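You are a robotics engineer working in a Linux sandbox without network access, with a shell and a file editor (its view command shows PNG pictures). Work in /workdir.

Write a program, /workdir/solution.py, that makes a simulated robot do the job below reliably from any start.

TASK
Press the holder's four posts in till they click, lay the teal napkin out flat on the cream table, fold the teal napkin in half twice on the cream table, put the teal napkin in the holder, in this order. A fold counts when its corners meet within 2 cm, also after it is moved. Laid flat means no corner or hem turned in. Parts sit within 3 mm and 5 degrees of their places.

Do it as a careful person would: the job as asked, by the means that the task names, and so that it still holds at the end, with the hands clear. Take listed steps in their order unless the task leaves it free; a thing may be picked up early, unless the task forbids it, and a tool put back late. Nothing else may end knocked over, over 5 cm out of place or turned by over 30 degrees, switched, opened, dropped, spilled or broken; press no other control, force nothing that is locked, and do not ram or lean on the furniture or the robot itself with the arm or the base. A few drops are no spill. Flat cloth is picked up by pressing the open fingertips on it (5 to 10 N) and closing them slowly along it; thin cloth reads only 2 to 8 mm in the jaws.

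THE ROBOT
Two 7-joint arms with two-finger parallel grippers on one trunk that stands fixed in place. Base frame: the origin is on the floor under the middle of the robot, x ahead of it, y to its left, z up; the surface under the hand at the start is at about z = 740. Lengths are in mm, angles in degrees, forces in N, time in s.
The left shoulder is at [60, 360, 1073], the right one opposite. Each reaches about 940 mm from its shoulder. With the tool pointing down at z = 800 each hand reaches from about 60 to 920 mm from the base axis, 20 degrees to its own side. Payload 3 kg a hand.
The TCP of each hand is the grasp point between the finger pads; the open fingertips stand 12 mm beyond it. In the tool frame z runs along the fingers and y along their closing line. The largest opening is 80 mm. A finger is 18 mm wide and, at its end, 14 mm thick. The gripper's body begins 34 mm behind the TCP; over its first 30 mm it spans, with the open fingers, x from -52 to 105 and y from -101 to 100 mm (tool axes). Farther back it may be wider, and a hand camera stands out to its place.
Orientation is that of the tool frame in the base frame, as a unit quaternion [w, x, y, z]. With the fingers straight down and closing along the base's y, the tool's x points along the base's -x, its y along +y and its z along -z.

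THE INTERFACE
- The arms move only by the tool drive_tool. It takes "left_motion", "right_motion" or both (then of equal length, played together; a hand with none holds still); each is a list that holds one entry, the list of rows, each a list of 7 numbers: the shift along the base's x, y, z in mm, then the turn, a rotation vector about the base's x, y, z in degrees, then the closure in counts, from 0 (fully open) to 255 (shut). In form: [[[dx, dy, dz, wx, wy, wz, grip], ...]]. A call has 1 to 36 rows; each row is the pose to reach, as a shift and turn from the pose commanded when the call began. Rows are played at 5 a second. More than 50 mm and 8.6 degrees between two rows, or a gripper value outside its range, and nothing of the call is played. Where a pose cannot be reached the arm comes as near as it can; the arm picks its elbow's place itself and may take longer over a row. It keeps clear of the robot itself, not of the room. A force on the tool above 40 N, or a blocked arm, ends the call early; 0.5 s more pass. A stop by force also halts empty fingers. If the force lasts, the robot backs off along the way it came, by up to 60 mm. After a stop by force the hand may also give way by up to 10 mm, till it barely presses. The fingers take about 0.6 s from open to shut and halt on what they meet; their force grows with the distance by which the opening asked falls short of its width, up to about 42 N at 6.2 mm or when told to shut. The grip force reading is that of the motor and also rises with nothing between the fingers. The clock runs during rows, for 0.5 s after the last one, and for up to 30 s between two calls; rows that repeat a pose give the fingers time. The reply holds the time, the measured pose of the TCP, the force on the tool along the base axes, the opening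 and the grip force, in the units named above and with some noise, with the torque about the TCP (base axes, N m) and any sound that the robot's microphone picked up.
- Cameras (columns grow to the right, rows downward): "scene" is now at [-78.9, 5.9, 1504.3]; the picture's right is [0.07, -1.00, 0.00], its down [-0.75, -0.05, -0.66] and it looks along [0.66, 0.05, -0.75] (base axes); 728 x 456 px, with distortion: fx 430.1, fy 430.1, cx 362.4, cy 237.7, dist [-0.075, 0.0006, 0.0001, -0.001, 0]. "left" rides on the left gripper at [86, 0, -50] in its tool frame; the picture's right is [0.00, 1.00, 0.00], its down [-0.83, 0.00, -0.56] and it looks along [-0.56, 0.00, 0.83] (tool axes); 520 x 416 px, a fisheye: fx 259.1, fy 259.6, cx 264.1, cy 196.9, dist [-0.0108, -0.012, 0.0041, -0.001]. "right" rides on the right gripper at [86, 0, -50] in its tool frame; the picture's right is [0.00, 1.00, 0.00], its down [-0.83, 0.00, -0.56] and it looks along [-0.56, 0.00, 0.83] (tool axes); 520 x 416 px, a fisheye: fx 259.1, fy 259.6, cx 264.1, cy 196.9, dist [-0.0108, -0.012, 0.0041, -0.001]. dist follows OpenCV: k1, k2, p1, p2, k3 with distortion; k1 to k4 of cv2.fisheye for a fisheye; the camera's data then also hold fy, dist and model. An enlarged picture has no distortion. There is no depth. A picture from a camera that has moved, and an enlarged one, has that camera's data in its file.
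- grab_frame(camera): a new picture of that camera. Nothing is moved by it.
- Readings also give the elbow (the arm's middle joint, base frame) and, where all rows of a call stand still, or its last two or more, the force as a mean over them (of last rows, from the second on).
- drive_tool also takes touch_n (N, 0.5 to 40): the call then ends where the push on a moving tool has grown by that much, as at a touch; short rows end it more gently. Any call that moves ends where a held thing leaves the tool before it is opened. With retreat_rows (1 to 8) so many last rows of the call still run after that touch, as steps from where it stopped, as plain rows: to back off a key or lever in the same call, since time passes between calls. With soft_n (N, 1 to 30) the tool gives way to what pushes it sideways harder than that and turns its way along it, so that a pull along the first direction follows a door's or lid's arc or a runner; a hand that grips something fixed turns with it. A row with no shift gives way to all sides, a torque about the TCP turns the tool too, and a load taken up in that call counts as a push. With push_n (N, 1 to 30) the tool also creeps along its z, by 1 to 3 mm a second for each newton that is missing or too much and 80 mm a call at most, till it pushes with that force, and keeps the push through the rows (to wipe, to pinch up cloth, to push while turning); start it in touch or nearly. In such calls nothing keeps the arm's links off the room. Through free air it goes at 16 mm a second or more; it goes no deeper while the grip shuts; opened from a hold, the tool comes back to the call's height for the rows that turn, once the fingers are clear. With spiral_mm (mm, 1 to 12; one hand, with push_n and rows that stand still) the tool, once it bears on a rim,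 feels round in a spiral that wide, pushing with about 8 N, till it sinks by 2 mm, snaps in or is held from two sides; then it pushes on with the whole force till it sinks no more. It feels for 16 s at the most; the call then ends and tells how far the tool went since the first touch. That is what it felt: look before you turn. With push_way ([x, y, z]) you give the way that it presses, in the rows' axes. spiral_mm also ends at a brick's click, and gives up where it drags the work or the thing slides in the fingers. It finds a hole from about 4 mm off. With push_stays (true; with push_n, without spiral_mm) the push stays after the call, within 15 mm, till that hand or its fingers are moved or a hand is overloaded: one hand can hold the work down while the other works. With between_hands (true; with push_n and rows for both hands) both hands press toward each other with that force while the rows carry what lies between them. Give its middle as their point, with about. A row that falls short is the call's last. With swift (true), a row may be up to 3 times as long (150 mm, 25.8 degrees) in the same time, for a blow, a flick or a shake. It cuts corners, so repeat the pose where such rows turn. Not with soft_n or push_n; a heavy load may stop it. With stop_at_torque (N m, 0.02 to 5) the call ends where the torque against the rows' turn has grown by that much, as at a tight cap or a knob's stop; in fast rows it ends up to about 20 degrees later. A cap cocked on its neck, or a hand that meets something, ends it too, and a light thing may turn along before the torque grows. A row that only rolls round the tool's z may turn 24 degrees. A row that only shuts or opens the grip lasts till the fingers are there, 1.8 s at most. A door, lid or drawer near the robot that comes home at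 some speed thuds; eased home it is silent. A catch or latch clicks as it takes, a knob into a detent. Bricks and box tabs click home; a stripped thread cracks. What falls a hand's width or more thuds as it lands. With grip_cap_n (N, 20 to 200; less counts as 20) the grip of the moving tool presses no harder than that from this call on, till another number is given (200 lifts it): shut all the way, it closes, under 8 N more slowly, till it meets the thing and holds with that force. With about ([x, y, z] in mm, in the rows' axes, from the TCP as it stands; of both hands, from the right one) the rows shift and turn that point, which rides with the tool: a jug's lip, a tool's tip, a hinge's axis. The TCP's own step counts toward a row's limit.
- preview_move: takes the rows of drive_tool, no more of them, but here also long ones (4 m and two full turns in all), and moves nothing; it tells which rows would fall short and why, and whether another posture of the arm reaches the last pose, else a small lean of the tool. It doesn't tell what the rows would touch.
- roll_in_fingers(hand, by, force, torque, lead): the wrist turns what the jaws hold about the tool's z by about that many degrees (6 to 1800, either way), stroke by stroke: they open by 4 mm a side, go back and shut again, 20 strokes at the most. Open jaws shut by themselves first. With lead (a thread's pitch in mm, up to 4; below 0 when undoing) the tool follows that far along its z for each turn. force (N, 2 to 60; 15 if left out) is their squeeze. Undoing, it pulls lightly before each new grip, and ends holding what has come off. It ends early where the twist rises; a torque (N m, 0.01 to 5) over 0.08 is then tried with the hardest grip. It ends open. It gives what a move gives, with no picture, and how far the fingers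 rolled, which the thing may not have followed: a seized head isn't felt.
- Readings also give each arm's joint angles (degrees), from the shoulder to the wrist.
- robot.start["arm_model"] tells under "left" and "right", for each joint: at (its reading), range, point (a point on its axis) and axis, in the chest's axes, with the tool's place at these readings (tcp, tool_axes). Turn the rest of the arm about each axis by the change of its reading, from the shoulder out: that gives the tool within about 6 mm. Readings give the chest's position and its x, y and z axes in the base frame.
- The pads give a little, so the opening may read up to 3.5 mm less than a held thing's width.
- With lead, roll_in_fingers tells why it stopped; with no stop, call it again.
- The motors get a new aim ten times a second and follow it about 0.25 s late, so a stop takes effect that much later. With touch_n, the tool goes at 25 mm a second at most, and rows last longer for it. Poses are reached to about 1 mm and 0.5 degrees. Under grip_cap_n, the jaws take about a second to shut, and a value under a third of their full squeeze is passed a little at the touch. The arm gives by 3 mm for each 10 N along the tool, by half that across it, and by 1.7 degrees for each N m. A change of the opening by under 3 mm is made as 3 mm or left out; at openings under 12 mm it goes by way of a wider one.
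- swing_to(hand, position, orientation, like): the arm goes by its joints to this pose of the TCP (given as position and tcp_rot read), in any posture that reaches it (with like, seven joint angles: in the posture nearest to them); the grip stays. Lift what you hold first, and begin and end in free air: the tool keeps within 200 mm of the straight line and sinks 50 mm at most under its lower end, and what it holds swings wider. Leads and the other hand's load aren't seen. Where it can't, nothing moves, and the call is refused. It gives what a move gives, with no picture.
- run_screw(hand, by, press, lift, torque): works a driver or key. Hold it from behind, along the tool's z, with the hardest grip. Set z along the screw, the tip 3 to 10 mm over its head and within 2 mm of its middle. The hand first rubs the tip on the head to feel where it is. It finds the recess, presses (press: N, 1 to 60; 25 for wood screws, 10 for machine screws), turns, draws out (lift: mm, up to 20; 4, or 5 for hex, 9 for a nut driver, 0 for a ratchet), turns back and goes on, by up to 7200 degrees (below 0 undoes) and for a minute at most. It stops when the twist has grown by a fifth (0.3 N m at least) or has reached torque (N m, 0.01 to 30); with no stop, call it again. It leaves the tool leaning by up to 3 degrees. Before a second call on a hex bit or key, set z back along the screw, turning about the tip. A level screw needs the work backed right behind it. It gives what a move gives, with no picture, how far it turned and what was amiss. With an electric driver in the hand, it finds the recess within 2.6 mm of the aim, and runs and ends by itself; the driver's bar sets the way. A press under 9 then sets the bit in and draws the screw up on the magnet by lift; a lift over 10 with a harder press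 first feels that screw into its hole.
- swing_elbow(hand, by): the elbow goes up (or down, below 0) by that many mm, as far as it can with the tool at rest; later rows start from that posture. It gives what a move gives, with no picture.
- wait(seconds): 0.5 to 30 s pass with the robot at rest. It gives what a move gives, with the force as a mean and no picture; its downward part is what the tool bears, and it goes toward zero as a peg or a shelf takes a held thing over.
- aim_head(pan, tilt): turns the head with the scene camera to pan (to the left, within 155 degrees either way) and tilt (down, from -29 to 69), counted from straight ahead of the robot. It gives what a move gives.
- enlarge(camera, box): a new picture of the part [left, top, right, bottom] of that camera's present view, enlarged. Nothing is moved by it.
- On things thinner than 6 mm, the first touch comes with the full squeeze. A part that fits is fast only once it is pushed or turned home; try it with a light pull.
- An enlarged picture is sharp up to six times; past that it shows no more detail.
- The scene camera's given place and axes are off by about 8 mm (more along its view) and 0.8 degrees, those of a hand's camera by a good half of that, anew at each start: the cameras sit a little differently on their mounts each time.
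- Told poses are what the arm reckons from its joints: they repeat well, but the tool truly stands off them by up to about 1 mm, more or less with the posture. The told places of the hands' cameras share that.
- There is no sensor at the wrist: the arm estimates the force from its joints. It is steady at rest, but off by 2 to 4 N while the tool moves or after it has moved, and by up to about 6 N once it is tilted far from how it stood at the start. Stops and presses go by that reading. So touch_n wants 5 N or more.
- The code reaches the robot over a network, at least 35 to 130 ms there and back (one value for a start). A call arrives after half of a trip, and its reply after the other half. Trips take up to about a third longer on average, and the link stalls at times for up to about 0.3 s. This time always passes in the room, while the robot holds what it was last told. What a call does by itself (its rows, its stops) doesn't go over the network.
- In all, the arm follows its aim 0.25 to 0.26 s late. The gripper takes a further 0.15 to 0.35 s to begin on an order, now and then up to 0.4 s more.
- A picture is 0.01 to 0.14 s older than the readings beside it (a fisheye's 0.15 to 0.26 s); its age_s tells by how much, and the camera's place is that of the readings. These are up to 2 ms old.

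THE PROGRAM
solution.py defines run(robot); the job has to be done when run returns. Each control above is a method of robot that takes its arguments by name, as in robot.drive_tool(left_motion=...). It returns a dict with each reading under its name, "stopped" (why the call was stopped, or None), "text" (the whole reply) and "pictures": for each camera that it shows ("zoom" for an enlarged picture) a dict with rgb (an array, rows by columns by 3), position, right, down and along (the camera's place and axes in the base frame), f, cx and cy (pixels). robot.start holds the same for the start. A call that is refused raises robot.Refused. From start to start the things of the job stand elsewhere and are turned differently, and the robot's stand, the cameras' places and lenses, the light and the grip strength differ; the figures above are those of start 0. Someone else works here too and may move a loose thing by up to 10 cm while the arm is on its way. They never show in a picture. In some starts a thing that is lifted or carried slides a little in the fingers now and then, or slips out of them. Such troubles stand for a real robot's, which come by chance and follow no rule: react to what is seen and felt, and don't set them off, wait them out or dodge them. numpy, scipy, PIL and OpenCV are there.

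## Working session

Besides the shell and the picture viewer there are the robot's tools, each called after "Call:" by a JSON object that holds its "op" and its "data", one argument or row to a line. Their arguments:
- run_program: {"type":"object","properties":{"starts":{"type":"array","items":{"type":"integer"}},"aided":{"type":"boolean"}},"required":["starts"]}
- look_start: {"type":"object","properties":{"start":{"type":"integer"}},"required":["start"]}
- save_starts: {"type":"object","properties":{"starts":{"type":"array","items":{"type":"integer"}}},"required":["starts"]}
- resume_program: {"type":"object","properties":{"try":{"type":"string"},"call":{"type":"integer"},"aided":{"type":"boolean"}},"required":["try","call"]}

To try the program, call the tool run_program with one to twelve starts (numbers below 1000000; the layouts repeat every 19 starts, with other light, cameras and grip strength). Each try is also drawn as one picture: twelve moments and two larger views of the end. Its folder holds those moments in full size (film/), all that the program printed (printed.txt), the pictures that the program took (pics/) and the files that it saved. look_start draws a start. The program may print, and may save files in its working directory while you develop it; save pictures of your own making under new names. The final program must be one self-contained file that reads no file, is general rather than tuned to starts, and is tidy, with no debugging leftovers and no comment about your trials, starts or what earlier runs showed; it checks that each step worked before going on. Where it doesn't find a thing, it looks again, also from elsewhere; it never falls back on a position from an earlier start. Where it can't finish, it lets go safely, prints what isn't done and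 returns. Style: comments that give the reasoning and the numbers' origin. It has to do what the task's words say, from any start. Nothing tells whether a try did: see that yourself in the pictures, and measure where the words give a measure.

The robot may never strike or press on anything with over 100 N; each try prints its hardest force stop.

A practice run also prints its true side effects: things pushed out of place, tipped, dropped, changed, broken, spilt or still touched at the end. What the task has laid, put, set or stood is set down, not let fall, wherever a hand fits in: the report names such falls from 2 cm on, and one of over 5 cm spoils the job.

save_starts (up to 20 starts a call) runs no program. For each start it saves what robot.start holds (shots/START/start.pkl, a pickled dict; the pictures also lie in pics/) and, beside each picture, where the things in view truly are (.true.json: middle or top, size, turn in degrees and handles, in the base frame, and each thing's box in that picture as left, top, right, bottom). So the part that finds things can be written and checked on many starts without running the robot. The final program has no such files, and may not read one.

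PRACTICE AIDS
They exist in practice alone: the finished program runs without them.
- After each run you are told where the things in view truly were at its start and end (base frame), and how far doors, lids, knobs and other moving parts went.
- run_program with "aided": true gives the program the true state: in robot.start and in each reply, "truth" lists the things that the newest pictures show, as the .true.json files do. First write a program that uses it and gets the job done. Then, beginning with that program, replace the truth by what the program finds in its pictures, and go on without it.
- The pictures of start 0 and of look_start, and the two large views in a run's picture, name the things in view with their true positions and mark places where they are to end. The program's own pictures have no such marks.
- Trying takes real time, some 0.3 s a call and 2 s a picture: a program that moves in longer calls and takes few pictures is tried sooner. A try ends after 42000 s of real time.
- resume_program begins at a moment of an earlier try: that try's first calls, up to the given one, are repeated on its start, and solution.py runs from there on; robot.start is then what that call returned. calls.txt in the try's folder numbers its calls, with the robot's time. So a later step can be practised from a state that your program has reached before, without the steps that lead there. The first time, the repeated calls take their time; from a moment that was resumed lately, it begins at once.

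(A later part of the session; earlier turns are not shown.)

Call:
{"op": "resume_program", "data": {
  "try": "121_start60",
  "call": 391,
  "aided": true
}}

```text
start 60: the program ran to its end; ended at 731 s after 48 calls; force stops 0; side effects: none; picture: runs/144_start60/film.png
truly, at the start (base frame, mm): napkin holder middle [489.0, -147.0, 749.0], turned 110.0 degrees; beech post middle [389.0, 413.0, 778.0], turned -105.0 degrees; beech post middle [437.0, 400.0, 778.0], turned -105.0 degrees; beech post middle [486.0, 388.0, 778.0], turned -105.0 degrees; beech post middle [534.0, 375.0, 778.0], turned -105.0 degrees; teal napkin middle [570.0, 210.0, 763.0], its own corners [[502.0, 184.0, 741.0], [620.0, 111.0, 742.0], [523.0, 213.0, 777.0], [482.0, 322.0, 741.0]], 18% lying open; cream table top [620.0, 70.0, 740.0], turned -90.0 degrees; holder top [489.0, -147.0, 758.0], turned 110.0 degrees; drilled block middle [462.0, 394.0, 749.0], turned -105.0 degrees
truly, at the end (base frame, mm): napkin holder middle [740.0, -284.0, 749.0], turned 85.0 degrees; beech post middle [730.0, -406.0, 779.0], turned -170.0 degrees; beech post middle [751.0, -163.0, 779.0], turned -160.0 degrees; beech post middle [619.0, -274.0, 779.0], turned -174.0 degrees; beech post middle [862.0, -294.0, 779.0], turned -155.0 degrees; teal napkin middle [539.0, 154.0, 744.0], its own corners [[457.0, 237.0, 745.0], [465.0, 248.0, 741.0], [446.0, 249.0, 741.0], [447.0, 241.0, 744.0]], 26% lying open; cream table top [620.0, 70.0, 740.0], turned -90.0 degrees; holder top [740.0, -284.0, 758.0], turned 85.0 degrees; drilled block middle [461.0, 395.0, 749.0], turned -104.0 degrees
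truly, parts that move: drink can ring pull turns from 0 (shut) to 100 (open) degrees: -0 at the start, -0 to -0 on the way, -0 at the end
```

```bash
/tmp/r.sh j 4
```

```text
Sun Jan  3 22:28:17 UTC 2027
144_start60
edge -3.5
  @held max 359 [1.6] [[-122, -107, -30], [101, 136, -30], [119, 138, -31], [-125, -125, -29]] [165. 172. 185. 179.] 663.3
  ##margin max 361 [[0, 0, 1], [324, 3, 1], [343, -8, 1], [-18, -11, 3]] t 673.9
edge 3.5
  @held max 326 [2.6, 1.9] [[-154, 8, -28], [144, 22, -28], [156, 19, -29], [-169, 0, -27]] [156. 149. 160. 171.] 697.5
  @   hang max 25 [2.6, 1.9] [[-22, 3, -165], [-8, 14, -168], [-7, 17, -179], [-25, 10, -175]] [166. 169. 180. 177.] 703.8
  @down max 18 [2.6, 1.9] [[-164, -1, -18], [-155, 9, -21], [-173, 11, -21], [-171, 3, -19]] [165. 156. 174. 172.] 708.7
  @   hang max 21 [2.6, 1.9] [[-26, 0, -166], [-20, 7, -168], [-23, 16, -180], [-29, 9, -175]] [168. 169. 182. 178.] 713.9
  @down max 20 [2.6, 1.9] [[-163, -3, -18], [-155, 9, -21], [-174, 10, -21], [-173, 2, -18]] [164. 156. 175. 174.] 719.2
  ##F2 max 20 [[0, 0, 5], [8, 11, 1], [-11, 12, 1], [-10, 4, 4]] t 731.2
```

View /workdir/v/a.png

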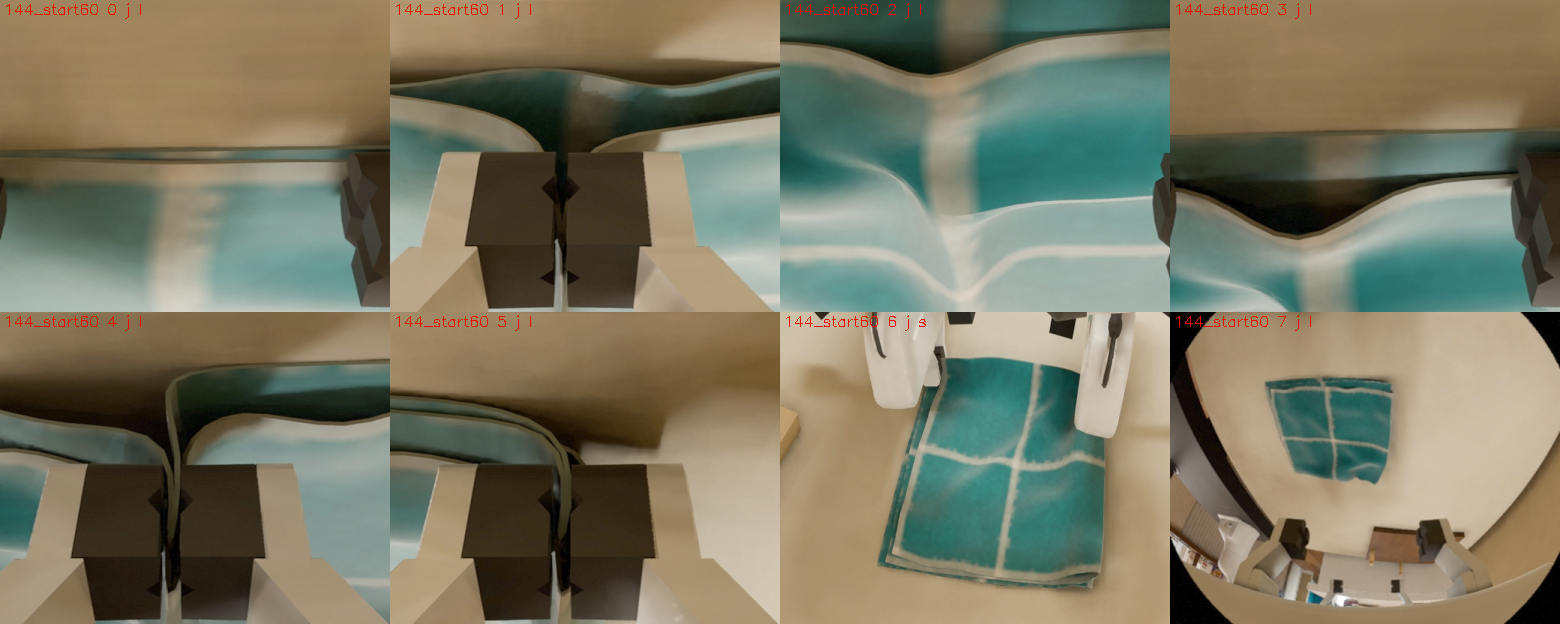

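```bash
cd /workdir && for s in 66 39 64; do awk '/^FLAT/{c++} c==1' runs/121_start$s/log.txt | sed -n 1,24p | grep -v "shift\| end " | cut -c1-190; echo; done; sed -n 375,392p runs/121_start60/calls.txt | cut -c1-200; python3 /tmp/v3.py 4 121_start66:24,25,26,27,28,29,30,31,32,33
```

```text
FLAT
  pinch <[430.9 244.6 752.9] yaw 0 lean [-6. -0.]> <[428.  -63.8 752. ] yaw 0 lean [0. 0.]> off [ 1.5  0.6 -0.2] [1.7 0.2 0.2] F [8.  6.5] w [1.6, 2.0] t 637.5
  @held 265 [1.6, 2.0] [[-7, -272, -28], [362, -313, -32], [362, 59, -32], [-4, 7, -28]]
      stop: stopped in row 8 (left hand): the force on the tool changed by as much as was asked; the commanded pose now li {'left': <[ 664.4  354.3 1122.3] yaw -59 lean [-0.2 -0.4]>, 'right'
  taut 264 289 [-1.7  2.1] [-1.9  1.2]
  @hang 289 [1.6, 2.0] [[-14, -296, -25], [34, -307, -355], [33, 55, -344], [0, 2, -29]]
  fling 1.1 [538.5 281.8] [3, 4]
  lying left None
  lying right (array([-18.7,   6.9]), [(1, -1, 0)])
  lying left (array([-11.5,  -2.5]), [(2, 0, -1)])
  lying right (array([-1.9,  1.3]), [(1, 1, -1)])
  lying left (array([-1.9, -2.1]), [(2, 2, -1)])
  lying right (array([-1.3,  2. ]), [(1, 2, -1)])
  @down 267 [1.6, 2.0] [[-5, -283, -14], [-5, -319, -14], [-7, 51, -14], [-4, 15, -14]]
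  @after 349 [58.1, 57.7] [[-8, -359, -203], [-6, -363, -205], [-7, 15, -205], [-8, 14, -204]]
SEE fold_first #34 [655. 114.  30.] 383 173 fill 0.92 cell [0.0, 0.65, 0.88] area 61 C 3 | open 0.49 top 762 hems 4 377 2 374 diag 374 377 z [743 741 741 742] t 678
  #fold_first max 377 [[3, 2, 2], [0, 0, 0], [377, 11, 0], [377, 12, 1]]
 misfit 16

FLAT
  pinch <[422.4 254.6 752.9] yaw 1 lean [-6.  -0.1]> <[418.4 -53.3 752. ] yaw 1 lean [0. 0.]> off [ 1.6  0.1 -0.1] [ 1.5  0.5 -0.1] F [7.1 7.3] w [2.3, 2.0] t 835.5
  @held 265 [2.3, 2.0] [[-2, -271, -29], [368, -309, -31], [363, 64, -25], [0, 11, -23]]
      stop: stopped in row 9 (right hand): the force on the tool changed by as much as was asked; the commanded pose now l {'left': <[ 665.2  354.4 1122.8] yaw -59 lean [-0.3  0. ]>, 'right'
  taut 264 290 [-2.5  2.4] [-2.   1.6]
  @hang 290 [2.3, 2.0] [[-10, -294, -27], [30, -311, -355], [31, 52, -345], [3, 9, -26]]
  fling 1.1 [538.5 281.8] [3, 2]
  lying left (array([-21.7,  12.6]), [(2, 2, 3)])
  lying right (array([-21.3,  12.1]), [(1, -1, 0)])
  lying left (array([-1.3,  1.5]), [(2, 2, 3)])
  lying right (array([-1.5,  0.9]), [(1, 1, 0)])
  lying left (array([-1.7, -0.2]), [(2, 4, 2)])
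  lying right (array([-1.1,  0.3]), [(1, 2, -2)])
  @down 267 [2.3, 2.0] [[0, -281, -14], [-6, -320, -14], [-3, 49, -14], [-2, 15, -13]]
  @after 350 [58.1, 58.1] [[-5, -359, -204], [-6, -366, -205], [-5, 11, -205], [-3, 11, -196]]
SEE fold_first #54 [659. 110.  28.] 384 178 fill 0.932 cell [0.0, 0.74, 0.97] area 64 C 3 | open 0.5 top 760 hems 6 377 9 371 diag 371 377 z [742 741 741 750] t 871
  #fold_first max 377 [[6, -1, 1], [0, 0, 0], [377, 1, 0], [377, -2, 9]]
 misfit 17

FLAT
      stop: stopped in row 5 (left hand): the force on the tool passed its limit at 48 N (the readings are from after the  {'left': <[433.2 318.2 756.6] yaw 0 lean [-14.8  -0.1]>, 'right': <
  pinch <[432.  318.3 753.9] yaw 1 lean [-15.   -0.1]> <[423.4  19.2 752. ] yaw 1 lean [0. 0.]> off [2.4 0.1 0.1] [1.7 0.1 0. ] F [29.   5.4] w [1.6, 1.6] t 566.0
  @held 255 [1.6, 1.6] [[-5, -262, -30], [-6, 6, -30], [362, 73, -33], [365, -297, -33]]
  @hang 291 [1.6, 1.6] [[-20, -291, -20], [0, 11, -27], [-3, 54, -346], [22, -294, -366]]
  fling 1.0 [490.5 355.8] [3, 5]
  lying left (array([-16.2,   9.2]), [(2, -2, 2)])
  lying right (array([ 4.4, 12.5]), [(3, -1, 4)])
  lying left (array([-1.7, -0.7]), [(2, 0, 2)])
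  lying right (array([-0.2,  2.4]), [(3, -1, 3)])
  lying left (array([-1.9, -1.7]), [(2, 2, 2)])
  lying right (array([0.7, 1.5]), [(3, -2, 3)])
  @down 272 [1.6, 1.6] [[-2, -287, -17], [-2, 15, -16], [-8, 45, -17], [-7, -319, -10]]
  @after 355 [58.6, 58.3] [[-3, -364, -203], [-4, 8, -205], [-8, 4, -205], [-8, -372, -201]]
SEE fold_first #39 [612. 168.  33.] 368 182 fill 0.923 cell [0.0, 0.7, 0.91] area 62 C 4 | open 0.5 top 757 hems 372 5 376 9 diag 368 379 z [743 741 741 745] t 600
  #fold_first max 379 [[-371, -26, 2], [0, 0, 0], [-4, 3, 0], [-379, -22, 4]]
 misfit 9
  ends left [np.float64(-1.5), np.float64(-4.5)]

375 626.5 s drive_tool
376 628.1 s drive_tool
377 628.2 s grab_frame
378 628.4 s grab_frame
379 631.4 s drive_tool
380 632.8 s drive_tool
381 634.5 s drive_tool
382 634.5 s grab_frame
383 634.7 s grab_frame
384 637.4 s swing_to
385 640.5 s swing_to
386 640.6 s grab_frame
387 640.7 s enlarge
388 640.9 s grab_frame
389 644.8 s drive_tool
390 644.9 s grab_frame
391 647.8 s swing_to
392 647.9 s preview_move
```

View /workdir/v/a.png

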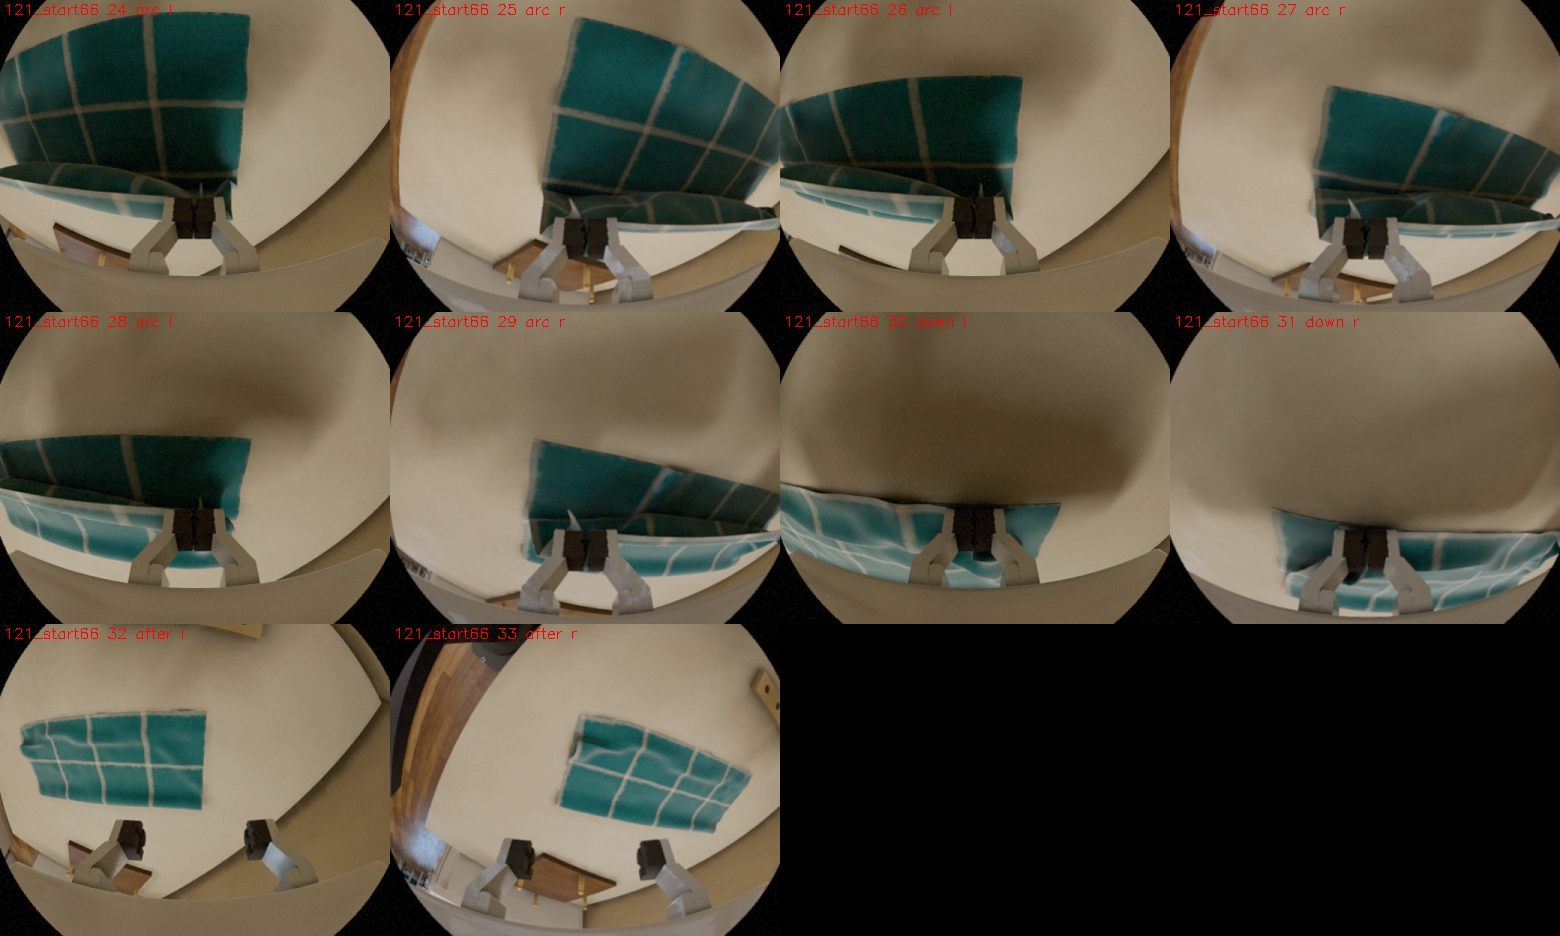

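```bash
cd /workdir && python3 - <<'E'
p='src/b_vision.py'; s=open(p).read()
a=s.index("def find_holder("); b=s.index("def find_hole(")
s=s[:a]+'''def find_holder(view, cream, table):
    """The holder's pose, or None. Glare gives parts of it the table's tint, so its outline decides."""
    chart = Chart(table, np.array([370.0, 520.0]), 3.0)
    grid, t = chart.grid(HOLDER_Z - 5), tints(view, cream)
    wood = np.clip(np.minimum(t[..., 0] / 0.2, 0.2 - t[..., 2] / 0.4), 0, 1)
    outline = np.clip((t[..., 0] - 0.6 * t[..., 2]) / 0.5, 0, 1) * (t[..., 0] > -0.1)
    on_table = seen(view, grid) & chart.mask(placed(rectangle(*TABLE_SIZE), table))
    best, most = None, 0
    for likeness in (wood, wood + 0.5 * (t[..., 0] < -0.15)):      # the napkin may cover half of it
        pose, share = best_rectangle(chart, view.sample(grid, likeness.astype(np.float32)) * on_table,
                                     (HOLDER_SIDE,) * 2, np.arange(-45.0, 45.0, 2.0), 20.0)
        if share >= 0.3:
            pose, counts = fit_box(view, outline, pose, (HOLDER_SIDE,) * 2, HOLDER_Z, (28.0, 12.0, 8.0), 4.0, t[..., 2])
            log("   holder", pose, round(share, 2), counts)  # DEV
            if min(counts) >= 20:
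                return pose
            if min(counts[0] + counts[2], counts[1] + counts[3]) >= 20 and sum(counts) > most:
                best, most = pose, sum(counts)
    return best


'''+s[b:]
open(p,'w').write(s)
p='src/c_room.py'; s=open(p).read()
s=s.replace('''        for aim, loaded in itertools.product(HEAD_AIMS, (False, True)):
            holder = find_holder(self.look_from(aim), self.cream["scene"], self.table, loaded)
''','''        for aim in HEAD_AIMS:
            holder = find_holder(self.look_from(aim), self.cream["scene"], self.table)
''')
open(p,'w').write(s)

p='src/f_cloth.py'; s=open(p).read()
s=s.replace('''LAYERS_PUSH = 12.0          # a lower layer is only dragged by the one on it, and needs more to buckle
''','''LAYERS_PUSH = 9.0           # two layers need more to buckle
''').replace("CREASE_HOLDS = (20.0, 168.0)  ","CREASE_HOLDS = (9.0, 168.0)   ")
s=s.replace('''            self.press(push, poses)
            self.rig.set_jaws(poses, 0.0, rows=7)["stopped"] and self.rig.set_jaws(poses, 0.0)
        else:
            self.work_jaws(0.0, {h: pinch.sweep for h, pinch in pinches.items()}, push)
''','''            self.press(push, poses)
        self.work_jaws(0.0, {h: pinch.sweep for h, pinch in pinches.items()}, push)
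''')
s=s.replace('''    def carry(self, way, speed, rest=1):
''','''    def unpinch(self, poses):
        """Undoes a pinch made at those poses: opening under a push draws the ridge flat again."""
        self.descend({h: pose.moved(at(self.pinches[h].sweep, 10)) for h, pose in poses.items()})
        self.press(GLIDE_PUSH, poses)
        self.work_jaws(max(pinch.jaws for pinch in self.pinches.values()) + 4, {h: -self.pinches[h].sweep for h in poses}, GLIDE_PUSH)
        self.rise()

    def carry(self, way, speed, rest=1):
''')
s=s.replace("tilts=(6, 9, 12, 15), tilt=9,","tilts=(9, 12, 15, 6), tilt=10,")
open(p,'w').write(s)

p='src/g_napkin.py'; s=open(p).read()
a=s.index("        if held and patch is not None:"); b=s.index("    def take_hem(")
s=s[:a]+'''        if held and patch is not None:
            hands.shift(40 * UP, speed=100, rest=1)
            view = self.room.look("left")
            left_behind = teal_in(view, self.room.cream["left"], patch).mean()
            keep(self.room, "behind", view, "left"); SAVED[-1]["patch"] = patch; log("  left behind", round(left_behind, 2))  # DEV
            held = left_behind < 0.6
        if not held:
            hands.unpinch(poses)
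        return held

'''+s[b:]
s=s.replace("level_grid(rim + across, -line, ahead, (-2, 8), (-5, 5))","level_grid(rim + across, -line, ahead, (14, 30), (-5, 5))")
s=s.replace('''edge("left", rim - (behind - length / 2) * ahead, -line)''','''edge("left", rim - 0.6 * (behind - length / 2) * ahead, -line)''')
s=s.replace("hands, ahead, foot = self.hands, heading(SLANT), HEM_INSET + 3\n","hands, ahead, foot = self.hands, heading(SLANT), HEM_INSET + MARGIN\n        foot += np.random.default_rng(int(self.rig.now['time_s'] * 10)).choice([-3, 0, 3]); log(' foot', foot)  # DEV\n")
s=s.replace('''SLANT = -60.0 ''','''MARGIN = 12.0           # the first fold leaves so much of the lower half bare, for a hand to take it by
SLANT = -55.0 ''')
a=s.index('''        """True once the folded napkin is seen'''); b=s.index("    def run(self):")
s=s[:a]+'''        """True once the folded napkin is seen to lie between the posts."""
        for _ in range(3):
            self.fetch_holder(outline)
            outline = self.see("fetched")
            if self.square_misfit(outline) > ASKEW:
                break
            self.load(outline)
            outline = self.see("loaded", HOLDER_Z + 4)
            gaps(self.rig, "loaded", heading(0))  # DEV
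            if self.room.level_at(outline.middle) > TABLE_Z:
                return self.is_loaded(outline)
            outline = self.see()
        return False

'''+s[b:]
s=s.replace('''            probe(self.hands, "after")  # DEV
''','').replace("gaps(self.rig, fold.__name__, heading(30 * (fold == self.fold_first))); top_view(self, outline, fold.__name__)","gaps(self.rig, fold.__name__, outline.side(0)[0])")
open(p,'w').write(s)
E
python3 src/build.py z0.py; cat /tmp/t8.py; cat /tmp/off.py; grep -l fold_first /tmp/t*.py
```

```text
2707 lines
import sys; sys.path.insert(0,'/tmp')
from off import *
import json
np=m.np
S=json.load(open('/tmp/states.json'))
class O:
    def __init__(s,box,l,w): s.box=np.array(box,float); s.length=l; s.width=w; s.points=m.placed(m.rectangle(l,w),s.box)
    side=m.Outline.side
rng=np.random.default_rng(0)
for k,run in S.items():
  r=room_for(run); n=m.Napkin(r); H=n.hands; res=[]
  def sight(o,pin,poses): res.append([round(w["left"].lean[0]) for w in R[0](m.Hold(poses))][-6:-2]); return None
  R=[0]; plan=H.plan
  def pl(p,route): R[0]=route; return plan(p,route)
  H.plan=pl
  n.sight=sight; m.log=lambda *a: None
  for ang in (24,36): n.fold_second(O([*n.spot,ang],372,184))
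  y=min(160,r.lane+90)
  for i in range(4):
    o=O([620-67+rng.uniform(-8,8),y-5+rng.uniform(-8,8),rng.uniform(-5,5)],194,180)
    r.holder=np.array([max(535,n.near+125)+rng.uniform(-12,12),o.points[:,1].max()-186-55-135+rng.choice([-14,14]),rng.uniform(-8,8)]); c=len(res); n.load(o)
    if c==len(res): res.append(('FAIL',o.box,r.holder))
  print(k,round(n.near),round(r.lane),res)
import sys,pickle,numpy as np
sys.path.insert(0,'/workdir/src')
from dev import load_mod
m=load_mod()
def room_for(run):
    s=pickle.load(open(f'/workdir/runs/{run}/state.pkl','rb'))
    r=m.Room.__new__(m.Room); r.__dict__.update(s); r.in_block=[]
    class R:
        def pose(self,h): return m.PARK[h]
        def can_follow(self,w): return True
    r.rig=R(); return r
/tmp/t21.py
/tmp/t22.py
/tmp/t4.py
```

```bash
cd /workdir && ls src && wc -l src/*.py | tail -20 && cat /tmp/t8.py | head -60
```

```text
a_core.py
b_vision.py
base0.py
build.py
c_room.py
d_posts.py
dev.py
e_shape.py
f_cloth.py
g_napkin.py
h_main.py
layouts.py
lg.sh
sheet.py
x1.py
x2.py
x3.py
x4.py
x5.py
z0.py
z1.py
z10.py
z11.py
z12.py
z13.py
z14.py
z15.py
z16.py
z17.py
z18.py
z19.py
z2.py
z20.py
z21.py
z22.py
z23.py
z24.py
z25.py
z26.py
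z27.py
z28.py
z29.py
z3.py
z30.py
z31.py
z32.py
z33.py
z34.py
z35.py
z36.py
z37.py
z38.py
z39.py
z4.py
z40.py
z41.py
z42.py
z43.py
z44.py
z45.py
z46.py
z47.py
z48.py
z5.py
z6.py
z6h.py
z7.py
z8.py
z9.py
z99.py
zcom.py
zdev.py
    47 src/z4.py
     7 src/z40.py
    15 src/z41.py
    16 src/z42.py
    17 src/z43.py
    12 src/z44.py
    21 src/z45.py
    15 src/z46.py
    67 src/z47.py
   148 src/z48.py
    63 src/z5.py
    53 src/z6.py
    45 src/z6h.py
    55 src/z7.py
     3 src/z8.py
    19 src/z9.py
   154 src/z99.py
    14 src/zcom.py
    54 src/zdev.py
  5534 total
import sys; sys.path.insert(0,'/tmp')
from off import *
import json
np=m.np
S=json.load(open('/tmp/states.json'))
class O:
    def __init__(s,box,l,w): s.box=np.array(box,float); s.length=l; s.width=w; s.points=m.placed(m.rectangle(l,w),s.box)
    side=m.Outline.side
rng=np.random.default_rng(0)
for k,run in S.items():
  r=room_for(run); n=m.Napkin(r); H=n.hands; res=[]
  def sight(o,pin,poses): res.append([round(w["left"].lean[0]) for w in R[0](m.Hold(poses))][-6:-2]); return None
  R=[0]; plan=H.plan
  def pl(p,route): R[0]=route; return plan(p,route)
  H.plan=pl
  n.sight=sight; m.log=lambda *a: None
  for ang in (24,36): n.fold_second(O([*n.spot,ang],372,184))
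  y=min(160,r.lane+90)
  for i in range(4):
    o=O([620-67+rng.uniform(-8,8),y-5+rng.uniform(-8,8),rng.uniform(-5,5)],194,180)
    r.holder=np.array([max(535,n.near+125)+rng.uniform(-12,12),o.points[:,1].max()-186-55-135+rng.choice([-14,14]),rng.uniform(-8,8)]); c=len(res); n.load(o)
    if c==len(res): res.append(('FAIL',o.box,r.holder))
  print(k,round(n.near),round(r.lane),res)
```

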